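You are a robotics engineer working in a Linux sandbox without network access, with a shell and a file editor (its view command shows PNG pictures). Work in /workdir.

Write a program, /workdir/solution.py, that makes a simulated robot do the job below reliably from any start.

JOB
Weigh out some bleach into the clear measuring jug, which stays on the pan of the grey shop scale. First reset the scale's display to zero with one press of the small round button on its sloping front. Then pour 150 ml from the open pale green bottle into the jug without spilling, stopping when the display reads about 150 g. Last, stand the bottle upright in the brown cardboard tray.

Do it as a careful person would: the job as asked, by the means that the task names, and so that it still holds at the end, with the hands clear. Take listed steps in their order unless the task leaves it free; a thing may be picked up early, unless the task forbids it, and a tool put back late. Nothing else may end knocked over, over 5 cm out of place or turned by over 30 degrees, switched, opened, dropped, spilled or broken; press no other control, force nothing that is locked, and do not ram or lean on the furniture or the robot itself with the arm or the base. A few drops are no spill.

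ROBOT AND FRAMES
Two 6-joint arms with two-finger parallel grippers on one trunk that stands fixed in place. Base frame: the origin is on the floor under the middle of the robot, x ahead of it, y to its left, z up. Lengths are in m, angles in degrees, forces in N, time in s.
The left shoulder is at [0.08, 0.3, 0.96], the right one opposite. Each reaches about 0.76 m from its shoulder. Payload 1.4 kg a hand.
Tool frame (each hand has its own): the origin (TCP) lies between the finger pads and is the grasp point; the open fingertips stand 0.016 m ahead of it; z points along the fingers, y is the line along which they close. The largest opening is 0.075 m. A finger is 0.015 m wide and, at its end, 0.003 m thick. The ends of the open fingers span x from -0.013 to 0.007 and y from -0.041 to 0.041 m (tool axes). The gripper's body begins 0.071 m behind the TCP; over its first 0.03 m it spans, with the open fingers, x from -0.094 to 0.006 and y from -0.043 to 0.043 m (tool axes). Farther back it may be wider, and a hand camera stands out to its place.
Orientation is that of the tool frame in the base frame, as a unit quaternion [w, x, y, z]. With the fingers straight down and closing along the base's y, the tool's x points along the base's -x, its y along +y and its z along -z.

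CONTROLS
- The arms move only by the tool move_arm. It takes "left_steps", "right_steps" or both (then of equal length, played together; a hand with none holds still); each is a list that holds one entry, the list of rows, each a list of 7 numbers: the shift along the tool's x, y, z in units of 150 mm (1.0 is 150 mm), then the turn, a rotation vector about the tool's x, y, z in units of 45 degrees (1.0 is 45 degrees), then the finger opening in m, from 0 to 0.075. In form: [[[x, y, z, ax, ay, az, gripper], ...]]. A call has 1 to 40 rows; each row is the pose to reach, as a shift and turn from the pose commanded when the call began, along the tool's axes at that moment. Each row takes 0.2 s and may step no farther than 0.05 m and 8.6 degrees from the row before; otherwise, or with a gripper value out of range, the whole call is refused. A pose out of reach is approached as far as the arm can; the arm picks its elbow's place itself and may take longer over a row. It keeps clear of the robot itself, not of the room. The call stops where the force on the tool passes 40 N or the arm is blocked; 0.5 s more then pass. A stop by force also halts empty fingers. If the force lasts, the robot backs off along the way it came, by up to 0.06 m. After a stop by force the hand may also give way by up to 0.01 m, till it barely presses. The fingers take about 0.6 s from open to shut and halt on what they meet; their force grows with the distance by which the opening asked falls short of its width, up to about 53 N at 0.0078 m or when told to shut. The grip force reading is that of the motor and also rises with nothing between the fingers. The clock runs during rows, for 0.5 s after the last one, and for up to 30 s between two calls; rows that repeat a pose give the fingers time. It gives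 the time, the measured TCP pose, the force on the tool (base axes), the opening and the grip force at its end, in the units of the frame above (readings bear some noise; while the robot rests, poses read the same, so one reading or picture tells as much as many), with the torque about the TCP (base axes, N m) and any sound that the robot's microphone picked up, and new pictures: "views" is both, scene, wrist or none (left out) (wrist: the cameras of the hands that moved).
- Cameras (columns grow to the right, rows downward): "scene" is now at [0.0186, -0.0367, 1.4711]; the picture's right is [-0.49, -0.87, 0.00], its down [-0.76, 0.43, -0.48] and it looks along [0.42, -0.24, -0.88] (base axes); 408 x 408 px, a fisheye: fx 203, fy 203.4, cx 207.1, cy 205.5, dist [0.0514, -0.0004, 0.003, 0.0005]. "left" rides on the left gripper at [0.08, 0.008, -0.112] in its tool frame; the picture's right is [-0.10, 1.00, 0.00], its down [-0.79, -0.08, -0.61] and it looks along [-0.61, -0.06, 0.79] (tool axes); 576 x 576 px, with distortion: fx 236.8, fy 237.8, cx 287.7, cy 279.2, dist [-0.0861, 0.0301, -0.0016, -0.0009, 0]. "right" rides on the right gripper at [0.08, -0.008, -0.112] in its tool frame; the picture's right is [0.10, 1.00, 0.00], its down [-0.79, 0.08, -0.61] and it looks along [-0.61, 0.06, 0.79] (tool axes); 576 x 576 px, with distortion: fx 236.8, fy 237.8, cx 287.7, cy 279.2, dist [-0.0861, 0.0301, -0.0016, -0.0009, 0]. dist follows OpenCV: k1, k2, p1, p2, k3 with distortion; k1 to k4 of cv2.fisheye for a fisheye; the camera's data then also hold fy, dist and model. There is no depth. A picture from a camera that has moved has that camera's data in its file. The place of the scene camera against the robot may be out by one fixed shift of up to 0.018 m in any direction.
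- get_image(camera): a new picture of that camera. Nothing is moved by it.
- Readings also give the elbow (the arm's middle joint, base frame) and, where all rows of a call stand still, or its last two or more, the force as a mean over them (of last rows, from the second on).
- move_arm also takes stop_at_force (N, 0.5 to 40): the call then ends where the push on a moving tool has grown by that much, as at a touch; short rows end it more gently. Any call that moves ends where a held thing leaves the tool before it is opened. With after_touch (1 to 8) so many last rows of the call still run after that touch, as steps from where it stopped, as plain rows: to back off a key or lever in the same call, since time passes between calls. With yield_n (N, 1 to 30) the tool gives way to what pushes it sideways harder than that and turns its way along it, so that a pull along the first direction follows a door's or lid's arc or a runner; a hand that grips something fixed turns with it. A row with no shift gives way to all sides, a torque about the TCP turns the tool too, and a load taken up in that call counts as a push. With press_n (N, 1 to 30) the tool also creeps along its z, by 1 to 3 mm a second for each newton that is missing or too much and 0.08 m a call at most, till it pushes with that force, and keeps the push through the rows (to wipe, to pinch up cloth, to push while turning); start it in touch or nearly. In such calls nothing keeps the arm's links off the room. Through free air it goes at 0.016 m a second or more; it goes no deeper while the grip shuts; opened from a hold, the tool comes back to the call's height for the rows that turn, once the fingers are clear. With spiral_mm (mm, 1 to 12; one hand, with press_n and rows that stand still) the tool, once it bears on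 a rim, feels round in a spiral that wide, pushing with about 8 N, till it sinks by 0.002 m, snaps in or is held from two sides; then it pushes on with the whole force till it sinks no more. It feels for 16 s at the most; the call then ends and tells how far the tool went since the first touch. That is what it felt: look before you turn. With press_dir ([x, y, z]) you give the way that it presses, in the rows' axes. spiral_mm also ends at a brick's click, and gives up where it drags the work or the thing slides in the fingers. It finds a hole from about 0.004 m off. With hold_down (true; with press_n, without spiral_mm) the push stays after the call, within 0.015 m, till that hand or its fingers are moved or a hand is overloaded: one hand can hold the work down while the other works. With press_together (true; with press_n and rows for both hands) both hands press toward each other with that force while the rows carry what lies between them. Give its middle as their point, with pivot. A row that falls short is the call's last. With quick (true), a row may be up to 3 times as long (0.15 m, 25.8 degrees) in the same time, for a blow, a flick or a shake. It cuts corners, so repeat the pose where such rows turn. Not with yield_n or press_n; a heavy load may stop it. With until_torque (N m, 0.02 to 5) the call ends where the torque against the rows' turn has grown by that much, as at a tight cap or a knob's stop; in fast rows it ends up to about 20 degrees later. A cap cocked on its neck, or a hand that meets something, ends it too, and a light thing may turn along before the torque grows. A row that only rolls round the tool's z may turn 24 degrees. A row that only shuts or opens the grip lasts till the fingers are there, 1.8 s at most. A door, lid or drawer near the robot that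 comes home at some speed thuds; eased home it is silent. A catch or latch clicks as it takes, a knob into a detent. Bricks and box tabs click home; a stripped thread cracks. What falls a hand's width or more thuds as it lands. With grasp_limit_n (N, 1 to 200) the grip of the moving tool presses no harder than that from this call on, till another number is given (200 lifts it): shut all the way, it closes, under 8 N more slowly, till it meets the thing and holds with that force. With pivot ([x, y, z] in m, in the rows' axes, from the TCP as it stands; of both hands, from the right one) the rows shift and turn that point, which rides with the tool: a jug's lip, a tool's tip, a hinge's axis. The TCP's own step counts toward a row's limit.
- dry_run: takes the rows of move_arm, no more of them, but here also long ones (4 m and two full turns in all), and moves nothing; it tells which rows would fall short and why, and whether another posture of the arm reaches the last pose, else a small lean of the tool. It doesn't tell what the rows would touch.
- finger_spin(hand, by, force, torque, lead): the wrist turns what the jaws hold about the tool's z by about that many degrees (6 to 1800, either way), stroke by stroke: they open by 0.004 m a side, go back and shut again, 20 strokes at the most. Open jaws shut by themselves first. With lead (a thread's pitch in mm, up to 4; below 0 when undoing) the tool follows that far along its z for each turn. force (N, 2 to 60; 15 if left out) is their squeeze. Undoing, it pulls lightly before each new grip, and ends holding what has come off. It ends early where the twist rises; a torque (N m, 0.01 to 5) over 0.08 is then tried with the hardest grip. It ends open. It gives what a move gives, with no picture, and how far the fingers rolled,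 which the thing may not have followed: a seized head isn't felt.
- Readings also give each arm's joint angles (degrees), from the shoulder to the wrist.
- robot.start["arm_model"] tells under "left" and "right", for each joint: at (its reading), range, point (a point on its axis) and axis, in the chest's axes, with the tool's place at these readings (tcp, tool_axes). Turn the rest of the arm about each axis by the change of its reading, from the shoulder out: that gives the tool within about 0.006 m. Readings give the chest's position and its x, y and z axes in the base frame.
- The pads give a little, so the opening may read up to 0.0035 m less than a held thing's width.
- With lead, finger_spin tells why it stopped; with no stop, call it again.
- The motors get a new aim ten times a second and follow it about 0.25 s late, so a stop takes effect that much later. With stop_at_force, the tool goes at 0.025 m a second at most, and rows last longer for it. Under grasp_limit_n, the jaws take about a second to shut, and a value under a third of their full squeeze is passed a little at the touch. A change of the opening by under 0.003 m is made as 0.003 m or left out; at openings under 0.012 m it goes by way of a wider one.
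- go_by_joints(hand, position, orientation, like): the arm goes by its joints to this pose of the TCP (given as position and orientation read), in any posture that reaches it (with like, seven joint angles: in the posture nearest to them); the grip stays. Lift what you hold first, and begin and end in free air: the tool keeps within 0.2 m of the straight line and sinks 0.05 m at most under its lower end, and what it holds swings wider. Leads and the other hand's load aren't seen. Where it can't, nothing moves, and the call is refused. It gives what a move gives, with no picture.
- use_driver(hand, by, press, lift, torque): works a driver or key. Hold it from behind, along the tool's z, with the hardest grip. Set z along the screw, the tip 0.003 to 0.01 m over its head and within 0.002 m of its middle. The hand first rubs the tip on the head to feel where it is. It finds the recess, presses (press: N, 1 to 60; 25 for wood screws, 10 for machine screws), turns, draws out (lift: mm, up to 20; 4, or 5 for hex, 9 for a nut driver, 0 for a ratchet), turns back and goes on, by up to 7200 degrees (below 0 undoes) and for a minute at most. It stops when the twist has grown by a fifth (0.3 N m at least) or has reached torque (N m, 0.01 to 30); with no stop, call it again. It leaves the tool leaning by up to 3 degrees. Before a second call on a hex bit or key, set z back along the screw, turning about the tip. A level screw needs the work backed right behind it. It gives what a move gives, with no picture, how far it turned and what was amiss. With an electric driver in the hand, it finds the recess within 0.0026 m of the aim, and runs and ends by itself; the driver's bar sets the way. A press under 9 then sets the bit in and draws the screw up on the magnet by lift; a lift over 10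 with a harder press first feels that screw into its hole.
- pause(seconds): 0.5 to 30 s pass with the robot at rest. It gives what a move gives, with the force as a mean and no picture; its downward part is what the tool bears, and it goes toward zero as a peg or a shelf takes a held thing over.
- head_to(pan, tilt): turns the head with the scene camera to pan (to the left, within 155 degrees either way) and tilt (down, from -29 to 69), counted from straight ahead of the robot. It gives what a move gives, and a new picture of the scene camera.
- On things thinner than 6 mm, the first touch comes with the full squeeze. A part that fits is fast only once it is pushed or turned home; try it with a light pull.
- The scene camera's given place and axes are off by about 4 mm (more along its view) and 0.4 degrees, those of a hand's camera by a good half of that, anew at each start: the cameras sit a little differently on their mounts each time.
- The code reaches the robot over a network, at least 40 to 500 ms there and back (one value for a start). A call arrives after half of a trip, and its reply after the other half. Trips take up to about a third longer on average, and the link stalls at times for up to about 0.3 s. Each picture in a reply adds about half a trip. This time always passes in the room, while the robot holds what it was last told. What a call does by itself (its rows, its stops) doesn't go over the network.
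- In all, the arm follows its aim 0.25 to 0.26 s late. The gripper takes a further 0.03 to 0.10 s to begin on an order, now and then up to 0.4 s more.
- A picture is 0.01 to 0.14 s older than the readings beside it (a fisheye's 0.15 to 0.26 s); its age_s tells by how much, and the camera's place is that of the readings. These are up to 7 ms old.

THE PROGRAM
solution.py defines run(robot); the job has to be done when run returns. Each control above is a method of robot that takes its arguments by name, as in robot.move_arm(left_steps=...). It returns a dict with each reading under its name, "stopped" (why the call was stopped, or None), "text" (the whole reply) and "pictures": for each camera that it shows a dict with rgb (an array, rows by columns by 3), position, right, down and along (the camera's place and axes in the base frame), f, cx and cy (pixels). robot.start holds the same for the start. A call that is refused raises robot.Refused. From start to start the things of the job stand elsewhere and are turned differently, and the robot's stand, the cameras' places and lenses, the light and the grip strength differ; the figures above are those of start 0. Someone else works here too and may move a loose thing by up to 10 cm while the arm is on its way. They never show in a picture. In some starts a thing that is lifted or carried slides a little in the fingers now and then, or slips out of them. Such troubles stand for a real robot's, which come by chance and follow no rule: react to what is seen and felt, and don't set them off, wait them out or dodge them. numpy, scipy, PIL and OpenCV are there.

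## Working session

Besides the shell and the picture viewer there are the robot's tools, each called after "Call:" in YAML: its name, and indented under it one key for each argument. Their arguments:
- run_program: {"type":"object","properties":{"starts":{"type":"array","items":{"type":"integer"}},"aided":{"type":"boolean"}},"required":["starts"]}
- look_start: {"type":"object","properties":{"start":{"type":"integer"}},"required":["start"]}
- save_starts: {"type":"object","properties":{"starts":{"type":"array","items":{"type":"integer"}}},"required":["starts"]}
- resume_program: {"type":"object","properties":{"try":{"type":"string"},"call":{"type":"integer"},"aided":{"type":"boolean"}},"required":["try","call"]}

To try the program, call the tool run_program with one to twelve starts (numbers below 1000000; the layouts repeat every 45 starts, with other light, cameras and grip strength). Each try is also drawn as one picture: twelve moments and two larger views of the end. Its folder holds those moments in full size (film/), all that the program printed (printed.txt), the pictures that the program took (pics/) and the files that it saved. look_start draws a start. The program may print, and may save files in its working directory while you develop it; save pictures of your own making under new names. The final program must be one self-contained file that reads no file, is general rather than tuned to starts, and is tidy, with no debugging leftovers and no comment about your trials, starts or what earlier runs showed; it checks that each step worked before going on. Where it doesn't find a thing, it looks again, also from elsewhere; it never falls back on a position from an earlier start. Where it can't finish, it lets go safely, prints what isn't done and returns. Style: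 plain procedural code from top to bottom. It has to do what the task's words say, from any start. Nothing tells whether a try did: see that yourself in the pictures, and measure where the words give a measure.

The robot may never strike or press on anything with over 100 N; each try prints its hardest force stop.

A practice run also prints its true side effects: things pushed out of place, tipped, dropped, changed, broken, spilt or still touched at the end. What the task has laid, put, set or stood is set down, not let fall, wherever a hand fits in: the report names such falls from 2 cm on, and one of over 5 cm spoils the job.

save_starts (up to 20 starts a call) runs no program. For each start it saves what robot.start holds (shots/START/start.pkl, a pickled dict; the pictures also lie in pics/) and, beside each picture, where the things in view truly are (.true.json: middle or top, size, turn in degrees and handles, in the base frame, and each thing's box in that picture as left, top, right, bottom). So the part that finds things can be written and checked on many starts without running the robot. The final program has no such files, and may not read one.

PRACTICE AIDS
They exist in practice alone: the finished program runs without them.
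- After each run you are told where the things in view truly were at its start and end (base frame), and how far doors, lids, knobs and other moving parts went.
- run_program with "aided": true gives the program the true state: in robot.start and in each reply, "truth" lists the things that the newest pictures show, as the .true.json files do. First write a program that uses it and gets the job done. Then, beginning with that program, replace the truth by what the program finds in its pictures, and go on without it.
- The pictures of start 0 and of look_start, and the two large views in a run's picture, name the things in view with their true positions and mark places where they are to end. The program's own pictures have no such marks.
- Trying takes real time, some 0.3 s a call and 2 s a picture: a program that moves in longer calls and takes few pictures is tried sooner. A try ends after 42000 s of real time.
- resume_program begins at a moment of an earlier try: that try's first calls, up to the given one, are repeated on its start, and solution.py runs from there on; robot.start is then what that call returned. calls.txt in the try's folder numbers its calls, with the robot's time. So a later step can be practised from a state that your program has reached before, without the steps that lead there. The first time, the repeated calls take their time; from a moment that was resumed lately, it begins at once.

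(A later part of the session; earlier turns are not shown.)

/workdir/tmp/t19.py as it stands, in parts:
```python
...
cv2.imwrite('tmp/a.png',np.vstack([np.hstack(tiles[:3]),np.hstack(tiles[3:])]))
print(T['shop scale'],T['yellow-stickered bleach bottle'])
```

```bash
cd /workdir && awk '/GRIP right/{f=1} f{print}' runs/018_start28/log.txt | grep -v "^display\|^POUR\|^jug\|^camera\|^mouth\|^neck" | sed 's/ F \[[^]]*\]//; s/yellow-stickered bleach//; s/{.*//' | cut -c1-170 | awk 'NR<=28 || NR>85' | head -110; ls runs/018_start8/pics/*left.png runs/018_start8/pics/*scene.png| xargs -n1 basename | head -40 | tr '\n' ' '
```

```text
GRIP right 0.059
   TRUTH  bottle [0.501, 0.198, 0.927] tilt 4 yaw 145.0 
40 r t 54.4 p [0.514 0.203 0.941] q [0.49, -0.321, 0.773, 0.242] lag [ -7.  -9. -62.] [-6.3  5.7 -0. ] al [ 2.  1. 35.  3. -3. -0.] w 0.059  
   TRUTH  bottle [0.509, 0.207, 0.957] tilt 0 yaw 145.0 
41 r t 56.0 p [0.52  0.213 0.972] q [0.518, -0.315, 0.753, 0.256] lag [ -6.  -8. -55.] [-5.8  5.5 -0.1] al [ 7.  9. 59.  6. -5.  0.] w 0.059  
SLIDE right 0.003
   TRUTH  bottle [0.483, 0.214, 1.037] tilt 1 yaw 146.0 
44 r t 58.9 p [0.495 0.217 1.052] q [0.519, -0.321, 0.751, 0.253] lag [ -1.  -3. -60.] [-6.3  5.   0.2] al [ 7.  9. 59.  6. -5.  0.] w 0.059  
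SLIDE right 0.003
   TRUTH  bottle [0.409, -0.075, 1.13] tilt 11 yaw 130.0 
47 r t 64.7 p [ 0.427 -0.074  1.14 ] q [0.609, -0.192, 0.747, 0.186] lag [ -1.   1. -34.] [-3.3  5.7  0.1] al [ 7.  9. 59.  6. -5.  0.] w 0.0587  
   TRUTH  bottle [0.403, -0.086, 1.103] tilt 10 yaw 130.0 
48 r t 66.1 p [ 0.419 -0.083  1.113] q [0.601, -0.205, 0.753, 0.171] lag [ -4.  -0. -39.] [-3.3  6.5 -0. ] al [ 2. -0. 36.  4. -6.  0.] w 0.0587  
   TRUTH  bottle [0.403, -0.262, 1.112] tilt 10 yaw 104.0 
49 r t 69.1 p [ 0.421 -0.262  1.121] q [0.627, -0.024, 0.777, 0.05] lag [ -3.   1. -30.] [-0.8  6.  -0. ] al [ 2. -0. 36.  4. -6.  0.] w 0.0587  
   TRUTH  bottle [0.402, -0.265, 1.105] tilt 10 yaw 105.0 
50 r t 69.8 p [ 0.42  -0.264  1.114] q [0.623, -0.035, 0.781, 0.039] lag [ -4.   0. -32.] [-0.2  6.9  0. ] al [ 2. -1. 31.  1. -6.  0.] w 0.0587  
51 l t 74.4 p [0.509 0.109 1.214] q [0.599, 0.229, 0.744, -0.188] lag [-2.  3. -1.] [-0.1  0.4  0.5] al [0. 0. 0. 0. 0. 0.] w 0.075  
watch swing [1.066 2.305 2.852]
53 l t 75.7 p [0.516 0.112 1.21 ] q [0.589, 0.219, 0.758, -0.174] lag [-1.  1.  1.] [-0.1 -0.3 -0.3] al [0. 0. 0. 0. 0. 0.] w 0.075  
   TRUTH  bottle [0.649, -0.29, 1.118] tilt 48 yaw 108.0 
54 r t 80.9 p [ 0.664 -0.276  1.12 ] q [0.645, -0.296, 0.671, -0.216] lag [ -3.   2. -50.] [ 1.3  8.5 -0.3] al [ 2. -1. 31.  1. -6.  0.] w 0.0587  
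   TRUTH  bottle [0.65, -0.292, 1.131] tilt 50 yaw 108.0 
55 r t 82.1 p [ 0.667 -0.277  1.135] q [0.652, -0.31, 0.653, -0.231] lag [ -1.   2. -52.] [1.1 8.8 0. ] al [ 3. -2. 48. -1. -8.  0.] w 0.0585  
SLIDE right 0.005
ALIGN 13 error [-0.054 -0.016  0.008] miss [-0.054 -0.017  0.004] mouth-rim [-0.022 -0.172  0.13 ] [('bottle', [0.65, -0.292, 1.131], 50, 108.0), ('ng jug', [0.625, -0.05
   TRUTH  bottle [0.706, -0.214, 1.123] tilt 53 yaw 110.0 
60 r t 88.4 p [ 0.72  -0.195  1.128] q [0.683, -0.339, 0.613, -0.207] lag [  1.  -2. -51.] [ 0.2  8.4 -0.3] al [ 3. -2. 48. -1. -8.  0.] w 0.0585  
142 r t 139.2 p [ 0.68  -0.114  1.17 ] q [0.593, -0.57, 0.412, -0.393] lag [  7.   2. -47.] [-0.9  7.2  0. ] al [-6. -1. 58.  1. -8.  0.] w 0.0583  
144 r t 140.1 p [ 0.68  -0.114  1.17 ] q [0.593, -0.57, 0.412, -0.393] lag [  7.   2. -47.] [-0.8  7.2  0. ] al [-6. -1. 58.  1. -8.  0.] w 0.0583  
   TRUTH  bottle [0.669, -0.136, 1.184] tilt 92 yaw -112.0 
146 r t 141.0 p [ 0.68  -0.114  1.174] q [0.593, -0.569, 0.406, -0.399] lag [  7.   2. -44.] [-1.2  6.4 -0.1] al [-6. -1. 58.  1. -8.  0.] w 0.0583  
148 r t 141.9 p [ 0.68  -0.114  1.174] q [0.593, -0.569, 0.406, -0.399] lag [  7.   2. -44.] [-1.1  6.4 -0.1] al [-6. -1. 58.  1. -8.  0.] w 0.0583  
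150 r t 142.9 p [ 0.68  -0.114  1.174] q [0.594, -0.568, 0.406, -0.399] lag [  8.   2. -44.] [-1.   6.4 -0. ] al [-6. -1. 58.  1. -8.  0.] w 0.0583  
   TRUTH  bottle [0.669, -0.133, 1.171] tilt 79 yaw 128.0 
152 r t 144.2 p [ 0.679 -0.112  1.165] q [0.64, -0.512, 0.472, -0.324] lag [  7.   3. -41.] [-1.7  5.8 -0.2] al [-6. -1. 58.  1. -8.  0.] w 0.0583  
WEIGHED 150 [('bottle', [0.669, -0.133, 1.171], 79, 128.0), ('ng jug', [0.625, -0.05, 0.997], 0, 0.0)]
   TRUTH  bottle [0.663, -0.12, 1.147] tilt 54 yaw 117.0 
157 r t 151.3 p [ 0.674 -0.103  1.151] q [0.702, -0.381, 0.579, -0.162] lag [  6.   2. -38.] [-1.1  5.4 -0.3] al [-6. -1. 58.  1. -8.  0.] w 0.0583  
   TRUTH  bottle [0.661, -0.119, 1.133] tilt 52 yaw 120.0 
158 r t 152.4 p [ 0.672 -0.103  1.137] q [0.692, -0.384, 0.592, -0.152] lag [  5.   1. -34.] [-1.2  4.9 -0.2] al [-6. -2. 40.  1. -6.  0.] w 0.0583  
   TRUTH  bottle [0.682, -0.26, 1.13] tilt 51 yaw 107.0 
159 r t 155.8 p [ 0.698 -0.245  1.134] q [0.672, -0.308, 0.637, -0.219] lag [  2.   3. -37.] [0.1 5.4 0.1] al [-6. -2. 40.  1. -6.  0.] w 0.0583  
   TRUTH  bottle [0.574, -0.498, 1.138] tilt 11 yaw 79.0 
160 r t 160.3 p [ 0.594 -0.5    1.148] q [0.63, 0.149, 0.756, -0.092] lag [ -0.   2. -31.] [ 1.5  4.7 -0.1] al [-6. -2. 40.  1. -6.  0.] w 0.0583  
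   TRUTH  bottle [0.574, -0.501, 1.141] tilt 12 yaw 79.0 
161 r t 161.3 p [ 0.595 -0.5    1.151] q [0.633, 0.137, 0.755, -0.104] lag [ -4.   2. -21.] [1.8 3.7 0. ] al [-0. -2. 32. -1. -5.  0.] w 0.0583  
   TRUTH  bottle [0.576, -0.502, 1.135] tilt 11 yaw 78.0 
162 r t 162.3 p [ 0.598 -0.501  1.145] q [0.629, 0.136, 0.757, -0.111] lag [ -6.   0. -18.] [ 1.8  3.4 -0.2] al [ 4. -2. 22. -2. -4.  0.] w 0.0583  
tray (array([ 0.721, -0.413,  0.825]), 69) 0.88
SLIDE right 0.005
   TRUTH  bottle [0.689, -0.436, 1.031] tilt 9 yaw 84.0 
166 r t 167.5 p [ 0.714 -0.435  1.042] q [0.603, 0.097, 0.787, -0.087] lag [ -8.   1. -24.] [ 0.7  4.1 -0.2] al [ 4. -2. 22. -2. -4.  0.] w 0.0573  
stray cm2 0.6
   TRUTH  bottle [0.69, -0.436, 0.974] tilt 10 yaw 84.0 
168 r t 170.0 p [ 0.715 -0.435  0.985] q [0.607, 0.096, 0.784, -0.086] lag [ -6.   1. -15.] [ 0.6  3.5 -0. ] al [ 4. -2. 22. -2. -4.  0.] w 0.0573  
SLIDE right 0.007
stray cm2 0.0
   TRUTH  bottle [0.69, -0.436, 0.967] tilt 10 yaw 84.0 
172 r t 172.3 p [ 0.715 -0.436  0.977] q [0.606, 0.096, 0.785, -0.086] lag [ -7.   0. -15.] [ 0.6  3.6 -0. ] al [ 4. -2. 59. -2. -4.  0.] w 0.0573  
   TRUTH  bottle [0.689, -0.436, 0.96] tilt 9 yaw 84.0 
173 r t 173.3 p [ 0.714 -0.435  0.971] q [0.602, 0.099, 0.788, -0.085] lag [ -6.  -0. -14.] [ 0.4  2.9 -0.2] al [ 3. -1. 51. -1. -3.  0.] w 0.0573  
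   TRUTH  bottle [0.688, -0.435, 0.952] tilt 9 yaw 84.0 
174 r t 174.3 p [ 0.713 -0.435  0.961] q [0.599, 0.099, 0.79, -0.085] lag [ -7.   0. -15.] [ 0.4  3.1 -0.2] al [ 2. -1. 43. -1. -2.  0.] w 0.0573  
   TRUTH  bottle [0.689, -0.436, 0.942] tilt 9 yaw 84.0 
175 r t 175.4 p [ 0.714 -0.436  0.953] q [0.598, 0.099, 0.791, -0.085] lag [ -6.  -1. -15.] [ 0.5  3.5 -0.2] al [ 3. -1. 35. -1. -3.  0.] w 0.0573  
   TRUTH  bottle [0.688, -0.435, 0.936] tilt 9 yaw 84.0 
176 r t 176.3 p [ 0.714 -0.435  0.946] q [0.598, 0.099, 0.791, -0.085] lag [ -7.   0. -14.] [ 0.5  3.5 -0.2] al [ 3. -1. 27. -1. -3.  0.] w 0.0573  
   TRUTH  bottle [0.688, -0.435, 0.928] tilt 9 yaw 84.0 
177 r t 177.3 p [ 0.714 -0.435  0.938] q [0.598, 0.099, 0.791, -0.085] lag [ -6.   0. -14.] [ 0.4  3.4 -0.2] al [ 3. -1. 19. -1. -2.  0.] w 0.0573  
   TRUTH  bottle [0.691, -0.436, 0.927] tilt 10 yaw 84.0 
178 r t 178.3 p [ 0.716 -0.435  0.937] q [0.606, 0.099, 0.785, -0.086] lag [-4. -0. -7.] [ 0.2  2.2 -0.3] al [ 3. -1. 11. -1. -2.  0.] w 0.0573  
179 r t 179.3 p [ 0.716 -0.436  0.937] q [0.606, 0.098, 0.785, -0.084] lag [-3. -1.  1.] [-0.3  1.  -0. ] al [ 1. -1.  3. -1. -1.  0.] w 0.0573  
180 r t 180.2 p [ 0.716 -0.436  0.937] q [0.606, 0.1, 0.784, -0.084] lag [-1. -1.  9.] [-0.7 -0.3 -0.2] al [ 0.  0. -5. -0. -0.  0.] w 0.0573  
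181 r t 181.2 p [ 0.718 -0.436  0.937] q [0.613, 0.101, 0.779, -0.085] lag [ 1. -2. 17.] [-0.9 -1.3 -0.3] al [  0.   0. -13.  -0.  -0.   0.] w 0.0573  
STALL right [ 0.001 -0.002  0.004]
182 r t 182.2 p [ 0.718 -0.438  0.937] q [0.611, 0.102, 0.78, -0.085] lag [-0. -2.  4.] [-0.8 -1.  -0.4] al [0. 0. 0. 0. 0. 0.] w 0.0573  
   TRUTH  bottle [0.71, -0.443, 0.925] tilt 1 yaw 85.0 
183 r t 184.0 p [ 0.718 -0.437  0.936] q [0.607, 0.1, 0.784, -0.083] lag [-1. -1.  3.] [-0.6 -0.4 -0.1] al [0. 0. 0. 0. 0. 0.] w 0.075  
   TRUTH  bottle [0.707, -0.444, 0.924] tilt 0 yaw 80.0 
184 r t 185.6 p [ 0.692 -0.431  0.93 ] q [0.525, 0.109, 0.841, -0.074] lag [ -2.  -1. -13.] [-0.3  1.1 -0.3] al [0. 0. 0. 0. 0. 0.] w 0.075  
185 r t 187.1 p [ 0.651 -0.421  0.955] q [0.527, 0.108, 0.84, -0.074] lag [ 0. -2. -7.] [-0.4  0.8 -0.2] al [0. 0. 0. 0. 0. 0.] w 0.075  
186 r t 188.5 p [ 0.606 -0.406  1.025] q [0.532, 0.107, 0.837, -0.07] lag [ 4. -1. -2.] [-0.2  0.1  0.1] al [0. 0. 0. 0. 0. 0.] w 0.075  
187 r t 191.5 p [ 0.381 -0.499  1.097] q [0.478, 0.241, 0.833, -0.138] lag [ 1.  1. -3.] [ 0.2  0.2 -0.3] al [0. 0. 0. 0. 0. 0.] w 0.075  
188 l t 196.1 p [0.332 0.451 1.084] q [0.452, -0.229, 0.854, 0.12] lag [2. 1. 4.] [ 0.3 -0.7 -0. ] al [0. 0. 0. 0. 0. 0.] w 0.075  
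bottle in scene [ 0.705 -0.459  0.936] 0.63
INSIDE 0.098
000_left.png 000_scene.png 002_scene.png 004_left.png 027_left.png 030_left.png 033_scene.png 035_left.png 038_left.png 040_left.png 042_left.png 045_left.png 051_left.png 079_scene.png 110_left.png 118_scene.png 119_left.png 123_scene.png 124_left.png 126_left.png 128_scene.png 129_left.png 131_left.png 133_scene.png 134_left.png 136_left.png 138_scene.png 139_left.png 179_scene.png 206_left.png 214_scene.png 215_left.png 219_scene.png 220_left.png 225_scene.png 226_left.png 230_scene.png 231_left.png 233_left.png 235_left.png xargs: basename: terminated by signal 13
```

```bash
cd /workdir && for s in 28 8; do ls runs/018_start$s/pics/*right.png | xargs -n1 basename | tr '\n' ' '; echo; done;  ls runs/018_start28/pics/*left.png | xargs -n1 basename | tr '\n' ' '; ls runs/018_start28/film
```

```text
000_right.png 008_right.png 012_right.png 015_right.png 034_right.png 037_right.png 040_right.png 042_right.png 045_right.png 051_right.png 054_right.png 069_right.png 075_right.png 082_right.png 087_right.png 187_right.png 192_right.png 
000_right.png 008_right.png 012_right.png 014_right.png 081_right.png 084_right.png 087_right.png 089_right.png 092_right.png 098_right.png 102_right.png 117_right.png 122_right.png 143_right.png 181_right.png 183_right.png 186_right.png 188_right.png 191_right.png 196_right.png 199_right.png 213_right.png 218_right.png 224_right.png 229_right.png 345_right.png 351_right.png 
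000_left.png 004_left.png 027_left.png 029_left.png 062_left.png 071_left.png 077_left.png 084_left.png 089_left.png 091_left.png 094_left.png 096_left.png 098_left.png 100_left.png 102_left.png 104_left.png 107_left.png 109_left.png 111_left.png 113_left.png 115_left.png 117_left.png 119_left.png 122_left.png 124_left.png 126_left.png 128_left.png 130_left.png 132_left.png 134_left.png 137_left.png 139_left.png 141_left.png 143_left.png 145_left.png 147_left.png 149_left.png 152_left.png 154_left.png 156_left.png 158_left.png 160_left.png 162_left.png 164_left.png 166_left.png 169_left.png 171_left.png 174_left.png 176_left.png 00_0s.png
01_16s.png
02_37s.png
03_56s.png
04_76s.png
05_90s.png
06_98s.png
07_115s.png
08_134s.png
09_163s.png
10_181s.png
11_197s.png
```

```bash
cd /workdir && wc -l src/*.py && ls runs
```

```text
  126 src/a_head.py
  114 src/b_pictures.py
  206 src/c_things.py
   50 src/d_display.py
  101 src/e_motion.py
  161 src/f_steps.py
  113 src/g_pour.py
   51 src/h_tray.py
   31 src/z_run.py
  953 total
002_start1
005_start2
006_start2
007_start2
008_start2
009_start2
010_start2
011_start2
011_start20
011_start33
012_start0
012_start1
012_start10
012_start14
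012_start17
012_start18
012_start21
012_start3
012_start32
012_start34
012_start5
012_start8
013_start17
013_start2
013_start33
014_start0
014_start14
014_start18
014_start20
014_start21
014_start25
014_start3
014_start5
014_start7
014_start8
015_start14
015_start20
016_start14
016_start18
016_start28
016_start32
016_start34
016_start8
017_start32
018_start14
018_start18
018_start28
018_start34
018_start43
018_start8
```

```bash
cd /workdir && cat src/a_head.py src/b_pictures.py
```

```text
"""Zero the shop scale, weigh 150 g of bleach into the jug and stand the bottle in the tray.

The right hand presses the button, pours and puts the bottle away. The left hand brings the bottle within
the right hand's reach, and then holds its camera where it sees the display, the jug and the bottle.
"""
import cv2
import numpy as np
from scipy.ndimage import map_coordinates
from scipy.optimize import least_squares
from scipy.spatial.transform import Rotation

AHEAD, LEFT, UP = np.eye(3)

# The bottle: heights above its foot, and its radius at these heights.
BOTTLE_H = np.array([0, 4, 10, 18, 80, 88, 95, 100, 105, 111, 117, 123, 130, 140, 150,
                     158, 165, 172, 178, 184, 186, 201]) / 1000
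BOTTLE_R = np.array([27, 30.5, 33, 34.5, 34.8, 34.6, 33.6, 31.9, 29.7, 28, 29.2, 31.4, 33.1, 33.7, 32.9,
                     31.2, 28.3, 24, 19, 13, 12, 11.8]) / 1000
WAIST, MOUTH, LABEL = 0.111, 0.201, (0.0225, 0.0795)

# The scale's parts, from the point on the counter under its middle.
COUNTER = 0.82
DIGITS = np.array([0.13, 0.0, 0.384])
PAN = np.array([[0.138, 0.158, 0.102], [-0.093, 0.158, 0.102], [-0.093, -0.158, 0.102], [0.138, -0.158, 0.102]])
BUTTON, BUTTON_SLOPE, BUTTON_RADIUS = np.array([-0.144, -0.06, 0.066]), 30.7, 0.009
JUG_RIM, JUG_RADIUS, JUG_SPOUT = np.array([-0.025, 0.0, 0.25]), 0.058, np.radians(40)
JUG_HEIGHT, JUG_FOOT, JUG_TAPER = 0.145, 0.05, 0.06
TRAY_HALF, TRAY_HEIGHT, MAP_STEP = np.array([0.15, 0.10]), 0.06, 0.005

# The weights that the display can show, and the shapes of its digits and of its " g".
WEIGHTS = np.arange(0, 300, 5)
GLYPHS = [
    ". ..+++.      +### .. .+###+.   .+###+.      .+#+...#+++++..   .###+. ..++++++#+  .#####+   +####+.                 ",
    "  .#####.   .+#++.    +++++++  .+#+++++      ++++   ++#####+  .+#++#+..+####++++ .+#+++++...#+++++.                 ",
    "..##+.+#+. .##++#+. .+##+..+#+.+##...+#+    +#++#. +#+. ...  .+#+..##+  .....+#+..#+. .+#+.+#+..+#+.                ",
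    " .#+   ++.  +  +#.    ..   .++ ...   .++   .#++++. .++       .#+    .       .++...#+.  +++.+#.  .+++        .... + .",
    ".+#+. .+++    .##+.       .+#+      .+#+.  ++..++. +#+....   .#+  .        .+#+ ..#+. .+++.+#.  .+++      .+######++",
    ".+#+.  ++#    .+#.  .    .+##.    +++++   .#+.+#+. .++####+. +#++###+     .+#+.   .+#++#+ .+#+. .#++     .++++..+#.+",
    ".+#+.  ++#    .##.  .   .+#++    .###+.  .##. +#+ .+##++++++..#++++##+    .++.    .++++#+ .+##+++#++     .+++. ..#.+",
    ".+#+. .+++  . .+++. .  .+##+.      .++#..++.  .++.  ..   ++#..#+.  .#+    +#+.  ..#+. .+++. +###++++     .+++. ..#.+",
    ".+#+. .+#+.   .#+#  . .+#+.     .    +#+.+#++++++#.      ++#..#+.  +#+   .+#+   ..#+.  +##   .. .+++.    .+++  ..#.+",
    " +#+. .+#.     +++   .+#+      +#+   .++.+#####++# .+.   ++# .#+.  ++#   .++.    .#+.  .+#. ..  .++..    .+#+. ..#.+",
    " .++. .++.  .+++++ + .+++..... +##+..+#+      .+++ ###...+++. +#+..+#+   .++.   ..#+. .+##.+##..+#+.     .+++. .+#.+",
    ". +#####+. +########.+########..+######..     +#+  .+######.. .#####+.   +#+.    .+##+###. .#####+.       .###+#+#.+",
    "   .+#+..   .+...+.# .++++++++   .++++.       .++   .++#++.    .++++.    +#+.      .++++.   .++++.         .+#++.#.+",
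    "                                                                                                                .#.+",
    "                                                                                                         .+++.  .#.+",
    "                                                                                                          .#######..",
    "                                                                                                            .++++. .",
]

# The robot: each arm's base, its resting pose, its wrist's reach from the shoulder, and places in the tool frame.
ARM_BASE = {"left": np.array([0.06, 0.3, 0.96]), "right": np.array([0.06, -0.3, 0.96])}
REST = {"left": ([0.33, 0.45, 1.08], 30, 35), "right": ([0.36, -0.2, 1.06], 18, 35)}
REACH, WRIST = 0.51, np.array([-0.044, 0.0, -0.24])
FINGERTIP, ROLL_AXIS = np.array([-0.002, 0.0, 0.016]), np.array([-0.044, 0.0, 0.0])

# Gripping: the opening, how far the fingers point down, and how far the bottle may slide before it is taken anew.
OPEN, GRASP_PITCH, MOST_SLIDE = 0.075, 15, 0.016

# Pouring: the grams wanted, the wrist's roll at which nothing flows yet, its most, and what a degree of it lets out.
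WANTED, SAFE_ROLL, FULL_ROLL, GRAMS_PER_DEGREE = 150, 45, 114, 22

# Per hand: the commanded pose, the commanded opening, and the shift and turn that make up for the soft joints.
# For the hand that holds the bottle, the poses by which it came from the place where it took it.
aim, opening, allowance, route = {}, {}, {}, {}


# Geometry

def unit(v):
    return v / np.linalg.norm(v, axis=-1, keepdims=True)


def across(axis):
    """Two unit vectors square to the axis and to each other."""
    first = unit(np.cross(axis, np.eye(3)[np.argmin(np.abs(axis))]))
    return first, np.cross(axis, first)


def turn(degrees):
    """The matrix of a rotation vector."""
    return Rotation.from_rotvec(degrees, degrees=True).as_matrix()


def turn_of(matrix):
    """The rotation vector of a matrix."""
    return Rotation.from_matrix(matrix).as_rotvec(degrees=True)


def tool_axes(azimuth, pitch, roll=0.0):
    """Tool axes for fingers that point toward the azimuth and by pitch below the level."""
    return Rotation.from_euler("ZYZ", [azimuth, 90 + pitch, roll], degrees=True).as_matrix()


def bearing(hand, point):
    """Azimuth and level distance of a point from an arm's upright axis."""
    x, y, _ = point - ARM_BASE[hand]
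    return np.degrees(np.arctan2(y, x)), np.hypot(x, y)


def grid(*spans):
    return np.stack(np.meshgrid(*spans, indexing="ij"), -1).reshape(-1, len(spans))


def border(corners, count):
    """Points along a level outline whose corners run anticlockwise, with its outward normals."""
    sides = np.roll(corners, -1, axis=0) - corners
    parts = np.linspace(0.06, 0.94, count)[:, None]
    return (corners[:, None] + parts * sides[:, None]).reshape(-1, 3), np.repeat(unit(np.cross(sides, UP)), count, 0)


def circle(radius, angles):
    """Points on a level circle, with its outward normals."""
    outward = np.c_[np.cos(angles), np.sin(angles), np.zeros(len(angles))]
    return radius * outward, outward


def silhouette(eye, heights, radii, slopes):
    """Points and outward normals where the sides of an upright turned shape are seen edge on."""
    spread = np.arccos(np.clip((radii - slopes * (heights - eye[2])) / np.hypot(*eye[:2]), -1, 1))
    heights, radii, slopes = (np.tile(v, 2)[:, None] for v in (heights, radii, slopes))
    points, outward = circle(radii, np.arctan2(eye[1], eye[0]) + np.r_[spread, -spread])
    return points + heights * UP, unit(outward - slopes * UP)


# Pictures

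def camera_axes(pic):
    return np.array([pic["right"], pic["down"], pic["along"]], float)


def project(pic, points):
    x, y, z = np.moveaxis((points - np.asarray(pic["position"])) @ camera_axes(pic).T, -1, 0)
    k = pic["dist"]
    if pic["model"] == "fisheye":
        r = np.maximum(np.hypot(x, y), 1e-9)
        angle = np.arctan2(r, z)
        gain = angle * np.polyval([k[3], k[2], k[1], k[0], 1], angle * angle) / r
        u, v = x * gain, y * gain
    else:
        a, b = x / np.maximum(z, 1e-3), y / np.maximum(z, 1e-3)
        r2 = a * a + b * b
        gain = np.polyval([k[4], k[1], k[0], 1], r2)
        u = a * gain + 2 * k[2] * a * b + k[3] * (r2 + 2 * a * a)
        v = b * gain + k[2] * (r2 + 2 * b * b) + 2 * k[3] * a * b
    return np.stack([pic["cx"] + pic["f"] * u, pic["cy"] + pic["fy"] * v], -1) - 0.5


def ray(pic, pixel):
    matrix = np.array([[pic["f"], 0, pic["cx"]], [0, pic["fy"], pic["cy"]], [0, 0, 1]])
    undistort = cv2.fisheye.undistortPoints if pic["model"] == "fisheye" else cv2.undistortPoints
    flat = undistort(np.reshape(pixel, (1, 1, 2)) + 0.5, matrix, np.array(pic["dist"], float))
    return unit(np.append(flat, 1) @ camera_axes(pic))


def sample(image, pixels):
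    return map_coordinates(image, [pixels[..., 1], pixels[..., 0]], order=1, mode="nearest")


def balanced(pic, blur=0.6):
    """The picture with its colour cast taken out, so that the room is grey."""
    rgb = cv2.GaussianBlur(pic["rgb"].astype(np.float32), (0, 0), blur)
    lit = rgb[::4, ::4][rgb[::4, ::4].mean(2) > 35]
    return rgb / np.median(lit / lit.mean(1, keepdims=True), axis=0)


def greenness(pic, blur=0.6):
    rgb = balanced(pic, blur)
    return (rgb[..., 1] - 0.5 * (rgb[..., 0] + rgb[..., 2])) / (rgb.mean(2) + 20)


def brownness(pic):
    rgb = balanced(pic)
    return np.clip(((rgb[..., 0] - rgb[..., 2]) / (rgb.mean(2) + 20) - 0.15) / 0.2, 0, 1)


def darkness(pic, blur=0.6):
    return -np.log(cv2.GaussianBlur(pic["rgb"].astype(np.float32).mean(2), (0, 0), blur) + 15)


def edge_drops(pic, image, points, normals, band):
    """How much the image falls from band pixels inside of a model's edge to band pixels outside of it."""
    pixels = project(pic, points)
    outward = band * edge_normals(pic, points, normals)
    return sample(image, pixels - outward) - sample(image, pixels + outward)


def edge_normals(pic, points, normals):
    return unit(project(pic, points + 0.001 * normals) - project(pic, points))


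def best_shift(pic, image, contrast, points, normals, shifts, step):
    """The shift that lays an outline best on the edges of a bright patch of the image, and how well, from 0 to 1."""
    band = max(1.0, step * pic["f"] / np.linalg.norm(points.mean(0) - pic["position"]))
    soft = cv2.GaussianBlur(image, (0, 0), 0.4 * band)
    score = np.tanh(edge_drops(pic, soft, points + shifts[:, None], normals, band) / contrast).mean(1)
    return shifts[np.argmax(score)], score.max()


def fit_shape(pic, image, contrast, shape, origin, axes, search, step, lean):
    """Fit a shape that is brighter in the image than its surroundings, up to search metres from a guess.

    shape(eye) gives its edge points and their outward normals in its own frame. lean is how far, in degrees, it
    is likely to be turned from the guess. Gives its origin, its axes and the share of its edges that were seen.
    """
    eye = np.asarray(pic["position"])

    def edges_at(change):
        place, turned = origin + change[:3], turn(change[3:]) @ axes
        points, normals = shape((eye - place) @ turned)
        return place + points @ turned.T, normals @ turned.T

    span, sight = np.arange(-search, search + 1e-6, step), unit(origin - eye)
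    shifts = grid(np.linspace(-search, search, 9), span, span) @ np.array([sight, *across(sight)])
    change = np.r_[best_shift(pic, image, 2 * contrast, *edges_at(np.zeros(6)), shifts, step)[0], 0, 0, 0]
    pixel = np.linalg.norm(origin + change[:3] - eye) / pic["f"]
    ruler = np.linspace(-1, 1, 33)
    for reach in np.maximum(np.array([3, 2, 1.25, 0.75]) * step / pixel, 2.0):
        points, normals = edges_at(change)
        outward = edge_normals(pic, points, normals)[:, None]
        lines = project(pic, points)[:, None] + reach * ruler[:, None] * outward
        drop = sample(image, lines - 1.5 * outward) - sample(image, lines + 1.5 * outward)
        best = np.argmax(drop * (1 - 0.25 * ruler ** 2), axis=1)[:, None]
        peak = np.take_along_axis(drop, best, 1)
        weight = np.clip(drop - 0.7 * peak, 1e-9, None) * (reach * np.abs(ruler - ruler[best]) < 2.5)
        found = (lines * weight[..., None]).sum(1) / weight.sum(1, keepdims=True)
        seen = (peak[:, 0] > contrast) & np.all((found > 2) & (found < len(image) - 3), axis=1)

        def misfit(change):
            gaps = ((project(pic, edges_at(change)[0]) - found) * outward[:, 0]).sum(1)
            return np.r_[gaps * seen, change[:3] / 0.1, change[3:] / lean]

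        fit = least_squares(misfit, change, loss="cauchy", f_scale=max(0.7, reach / 4),
                            x_scale=[0.01] * 3 + [5] * 3, max_nfev=12)
        change = fit.x
    share = np.mean(seen & (np.abs(fit.fun[:-6]) < 0.6 + 0.0007 / pixel))
    return origin + change[:3], turn(change[3:]) @ axes, share
```

```bash
cd /workdir && cat src/c_things.py
```

```text
# The things of the job

def find_digits(pic):
    """The pixel in the middle of the display's glowing green digits, or None."""
    rgb = balanced(pic, 1.0)
    glow = (rgb[..., 1] - np.maximum(rgb[..., 0], rgb[..., 2])) * (cv2.erode(rgb[..., 1], np.ones((15, 15))) < 45)
    glow *= greenness(pic, 2.0) > 0.24
    pooled = cv2.GaussianBlur(glow, (0, 0), 5)
    if pooled.max() < 4:
        return None
    _, labels = cv2.connectedComponents((pooled > 0.25 * pooled.max()).astype(np.uint8))
    rows, columns = np.nonzero(labels == labels.flat[np.argmax(pooled)])
    return np.average(np.c_[columns, rows], axis=0, weights=np.clip(glow[rows, columns], 1e-3, None))


def find_scale(pic):
    """The point on the counter under the scale's middle, from its digits and its pan's edges, or None."""
    digits = find_digits(pic)
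    if digits is None:
        return None
    places = pic["position"] + np.arange(0.55, 1.15, 0.003)[:, None] * ray(pic, digits) - DIGITS
    places = places[np.abs(places[:, 2] - COUNTER) < 0.04]
    if not len(places):
        return None
    places = (places[:, None] + grid([0.0], np.linspace(-0.006, 0.006, 5), [-0.003, 0, 0.003])).reshape(-1, 3)
    points, normals = border(PAN, 14)
    drops = edge_drops(pic, darkness(pic, 0.7), places[:, None] + points, normals, 1.0)
    score = np.abs(np.tanh(drops / 0.15).reshape(len(places), 4, -1).mean(2)) @ [1, 2, 1, 1] / 5
    note("scale", places[np.argmax(score)], score.max())  #dev
    return places[np.argmax(score)] if score.max() > 0.5 else None


def find_button(pic, guess, search):
    """The middle of the dark round button, or None."""
    rim = circle(BUTTON_RADIUS, np.radians(np.arange(0, 360, 15)))
    middle, _, share = fit_shape(pic, darkness(pic), 0.12, lambda eye: rim, guess, turn(-BUTTON_SLOPE * LEFT),
                                 search, 0.0012, 1.0)
    note("button", middle, round(share, 2))  #dev
    return middle if share > 0.65 else None


def bottle_edges(eye):
    """The borders of the bottle's green parts, measured from its waist."""
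    heights = np.r_[0.008, 0.013, 0.018, np.arange(0.085, 0.182, 0.004), 0.191, 0.196]
    below, radii, above = (np.interp(heights + off, BOTTLE_H, BOTTLE_R) for off in (-0.002, 0, 0.002))
    parts = [silhouette(eye, heights - WAIST, radii, (above - below) / 0.004)]
    level = eye[2] + WAIST
    for height, radius, far, sign in ((MOUTH, 0.0112, level > MOUTH, 1), (0.001, 0.0285, level < 0, -1),
                                      (LABEL[0], 0.0348, False, 1), (LABEL[1], 0.0348, False, -1)):
        ring = circle(radius, np.arctan2(eye[1], eye[0]) + np.pi * far + np.linspace(-0.9, 0.9, 7))[0]
        parts.append((ring + (height - WAIST) * UP, np.tile(sign * UP, (7, 1))))
    return np.vstack([part[0] for part in parts]), np.vstack([part[1] for part in parts])


def fit_bottle(pic, waist, axes, search=0.04, lean=5.0):
    """The bottle's waist and axes in a hand camera's picture, and the share of its outline that was seen."""
    return fit_shape(pic, np.clip(greenness(pic), 0, 0.14), 0.045, bottle_edges, waist, axes, search, 0.004, lean)


def held_bottle(position, axes):
    """The mouth and the axes of the bottle whose waist is in a hand with this pose."""
    held = axes @ tool_axes(0, GRASP_PITCH).T
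    return position + (MOUTH - WAIST) * held[:, 2], held


def slide_in_hand(pic, position, axes):
    """How far the bottle has slid down in a hand with this pose, from the upper edge of its label."""
    heights = LABEL[1] - WAIST + np.arange(0.03, WAIST - MOUTH, -0.001)
    front = circle(BOTTLE_R.max(), np.radians(np.arange(150, 211, 5)))[0] + heights[:, None, None] * UP
    pixels = project(pic, position + front @ held_bottle(position, axes)[1].T)
    green = np.median(sample(np.clip(greenness(pic), 0, 0.14), pixels), axis=1)
    label = (np.maximum.accumulate(green) > 0.08) & (green < 0.05)
    return LABEL[1] - WAIST - heights[np.argmax(label) if label.any() else -1]


def counter_map(scale, step):
    """Points on the counter's top, in rows along x and columns along y."""
    xs, ys = np.arange(-0.26, 0.34, step), np.arange(-0.8, 0.5, step)
    return scale + grid(xs, ys, [0.0]).reshape(len(xs), len(ys), 3)


def find_standing_bottle(pic, scale):
    """The waist of the bottle that stands on the counter in a scene picture, or None."""
    green = np.clip(greenness(pic), 0, 0.14)
    feet = counter_map(scale, 0.01).reshape(-1, 3)
    weights = {0.03: -2, 0.1: 1, 0.12: 1, 0.14: 1, 0.16: 1, 0.18: 1, 0.195: 1, 0.25: -3}
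    score = sum(weight * sample(green, project(pic, feet + height * UP)) for height, weight in weights.items())
    score[np.linalg.norm(project(pic, feet + 0.15 * UP) - project(pic, scale + DIGITS), axis=1) < 25] = 0
    waist = feet[np.argmax(score)] + WAIST * UP
    points, normals = bottle_edges(pic["position"] - waist)
    span = np.arange(-0.05, 0.051, 0.002)
    shift, match = best_shift(pic, green, 0.09, waist + points, normals, grid(span, span, [0.0]), 0.005)
    note("bottle in scene", waist + shift, round(match, 2))  #dev
    return waist + shift if match > 0.35 else None


def tray_cover(pic, scale):
    """The counter's map, and how far each of its points looks covered by the brown tray, from 0 to 1."""
    ground, brown = counter_map(scale, MAP_STEP), brownness(pic)
    return ground, np.minimum(*(sample(brown, project(pic, ground + height * UP)) for height in (0, TRAY_HEIGHT)))


def beyond(tray, points):
    """How far points lie outside of the tray's walls; below zero inside."""
    middle, axes = tray
    return (np.abs(((points - middle) @ axes)[..., :2]) - TRAY_HALF).max(-1)


def find_tray(pic, scale):
    """The tray's middle on the counter and its axes, the first along its length, or None."""
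    ground, covered = tray_cover(pic, scale)
    span = np.arange(-42, 43) * MAP_STEP
    best, tray = 0.6, None
    for azimuth in range(0, 180, 3):
        axes = turn(azimuth * UP)
        outside = beyond((0, axes), grid(span, span, [0.0])).reshape(len(span), -1)
        inside = np.clip(0.5 - outside / MAP_STEP, 0, 1)
        kernel = (inside - (1 - inside) * (outside < 0.03)) / inside.sum()
        score = cv2.filter2D(covered, -1, kernel, borderType=cv2.BORDER_CONSTANT)
        if score.max() > best:
            best, tray = score.max(), (ground.reshape(-1, 3)[np.argmax(score)], axes)
    note("tray", tray and (tray[0], round(turn_of(tray[1])[2])), round(float(best), 2))  #dev
    return tray


def tray_has_moved(pic, scale, tray):
    """Whether brown shows beside the tray's known place. This holds up where the arm hides much of the tray."""
    ground, covered = tray_cover(pic, scale)
    outside = beyond(tray, ground)
    note("stray cm2", round(float(covered[(outside > 0.012) & (outside < 0.11)].sum() * MAP_STEP ** 2 * 1e4), 1))  #dev
    return covered[(outside > 0.012) & (outside < 0.11)].sum() * MAP_STEP ** 2 > 0.001


def find_jug(pic, scale):
    """The middle of the jug's rim, from the dark shape of its body against the pan in a scene picture, or None."""
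    foot = scale + JUG_RIM - JUG_HEIGHT * UP
    eye, heights = pic["position"] - foot, np.linspace(0.005, 0.07, 10)
    sides = silhouette(eye, heights, JUG_FOOT + JUG_TAPER * heights, np.full(len(heights), JUG_TAPER))
    front = circle(JUG_FOOT, np.arctan2(eye[1], eye[0]) + np.linspace(-1.2, 1.2, 14))
    points, normals = (np.vstack(part) for part in zip(sides, front))
    shifts = grid(np.arange(-0.03, 0.12, 0.002), np.arange(-0.12, 0.121, 0.002), [0.0])
    shift, match = best_shift(pic, darkness(pic), 0.08, foot + points, normals, shifts, 0.006)
    note("jug", shift, round(float(match), 2))  #dev
    return scale + JUG_RIM + shift if match > 0.45 else None


def aimed(pic, point, pixel, lift=0.0, roll=0.0):
    """The picture with its camera's pose set right, so that a known point falls on its pixel."""
    position = pic["position"] + lift * UP
    sight = unit(point - position)
    axes = camera_axes(pic) @ (turn(roll * sight) @ turn(np.degrees(np.cross(ray(pic, pixel), sight)))).T
    return {**pic, "position": position, "right": axes[0], "down": axes[1], "along": axes[2]}


def true_camera(pic, scale, rim):
    """The pose of a hand's camera, from the digits and the thin bright line of the jug's rim, or None."""
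    digits, dark = find_digits(pic), darkness(pic, 0.8)
    if digits is None:
        return None
    glint = np.pad(np.tanh((cv2.blur(dark, (1, 7)) - dark) / 0.025)[1:-1, 1:-1], 1)
    step, half, span = 0.0015, 55, np.arange(-100, 101)
    level = rim + grid(step * span, step * span, [0.0]).reshape(len(span), -1, 3)
    angles = np.radians(np.arange(360))
    lip, outward = circle(JUG_RADIUS / np.cos(np.maximum(JUG_SPOUT - np.abs(angles - np.pi), 0))[:, None], angles)
    kernel = np.zeros((2 * half + 1, 2 * half + 1), np.float32)
    rows, columns = (lip[:, :2] / step + half).round().astype(int).T
    np.add.at(kernel, (rows, columns), np.abs(outward @ unit(rim - pic["position"])))
    inner, best, found = np.s_[half:-half, half:-half], 0.36, None
    for lift, roll in grid(np.arange(-0.03, 0.051, 0.003), np.arange(-6, 6.1, 1.5)):
        camera = aimed(pic, scale + DIGITS, digits, lift, roll)
        score = cv2.filter2D(sample(glint, project(camera, level)), -1, kernel / kernel.sum())[inner]
        if score.max() > best:
            camera["position"] = camera["position"] + rim - level[inner].reshape(-1, 3)[np.argmax(score)]
            best, found = score.max(), {key: value for key, value in camera.items() if key != "rgb"}
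    note("camera", found and found["position"] - pic["position"], round(float(best), 2))  #dev
    return found


def find_mouth(side_pic, scene_pic, guess, axes):
    """The middle of the held bottle's mouth, or None.

    It lies on the ray to the dark hole in the side picture, where the green neck ends in the scene picture.
    """
    sight = unit(guess - side_pic["position"])
    plane, rough, fine = np.array(across(sight)), np.arange(-0.06, 0.061, 0.003), np.arange(-0.02, 0.021, 0.001)
    waist = guess - (MOUTH - WAIST) * axes[:, 2]
    points, normals = (part @ axes.T for part in bottle_edges((side_pic["position"] - waist) @ axes))
    green = np.clip(greenness(side_pic), 0, 0.14)
    shift, body = best_shift(side_pic, green, 0.09, waist + points, normals, grid(rough, rough) @ plane, 0.005)
    points, normals = (part @ axes.T for part in circle(0.009, np.radians(np.arange(0, 360, 15))))
    mouth = guess + shift
    shift, hole = best_shift(side_pic, darkness(side_pic), 0.5, mouth + points, normals, grid(fine, fine) @ plane, 0.002)
    note("mouth", mouth + shift - guess, round(float(body), 2), round(float(hole), 2))  #dev
    if body < 0.25 or hole < 0.45:
        return None
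    mouth = mouth + shift
    sight = unit(mouth - side_pic["position"])
    points, normals = circle(0.013, np.radians(np.arange(-20, 201, 10)))
    facing = np.array([UP, LEFT, AHEAD])
    shifts = grid(np.arange(-0.05, 0.051, 0.002), fine[8:-8:2]) @ np.array([sight, UP])
    green = np.clip(greenness(scene_pic), 0, 0.14)
    shift, neck = best_shift(scene_pic, green, 0.09, mouth + points @ facing, normals @ facing, shifts, 0.005)
    note("neck", shift, round(float(neck), 2))  #dev
    return mouth + shift * [1, 1, 0] if neck > 0.4 else mouth
```

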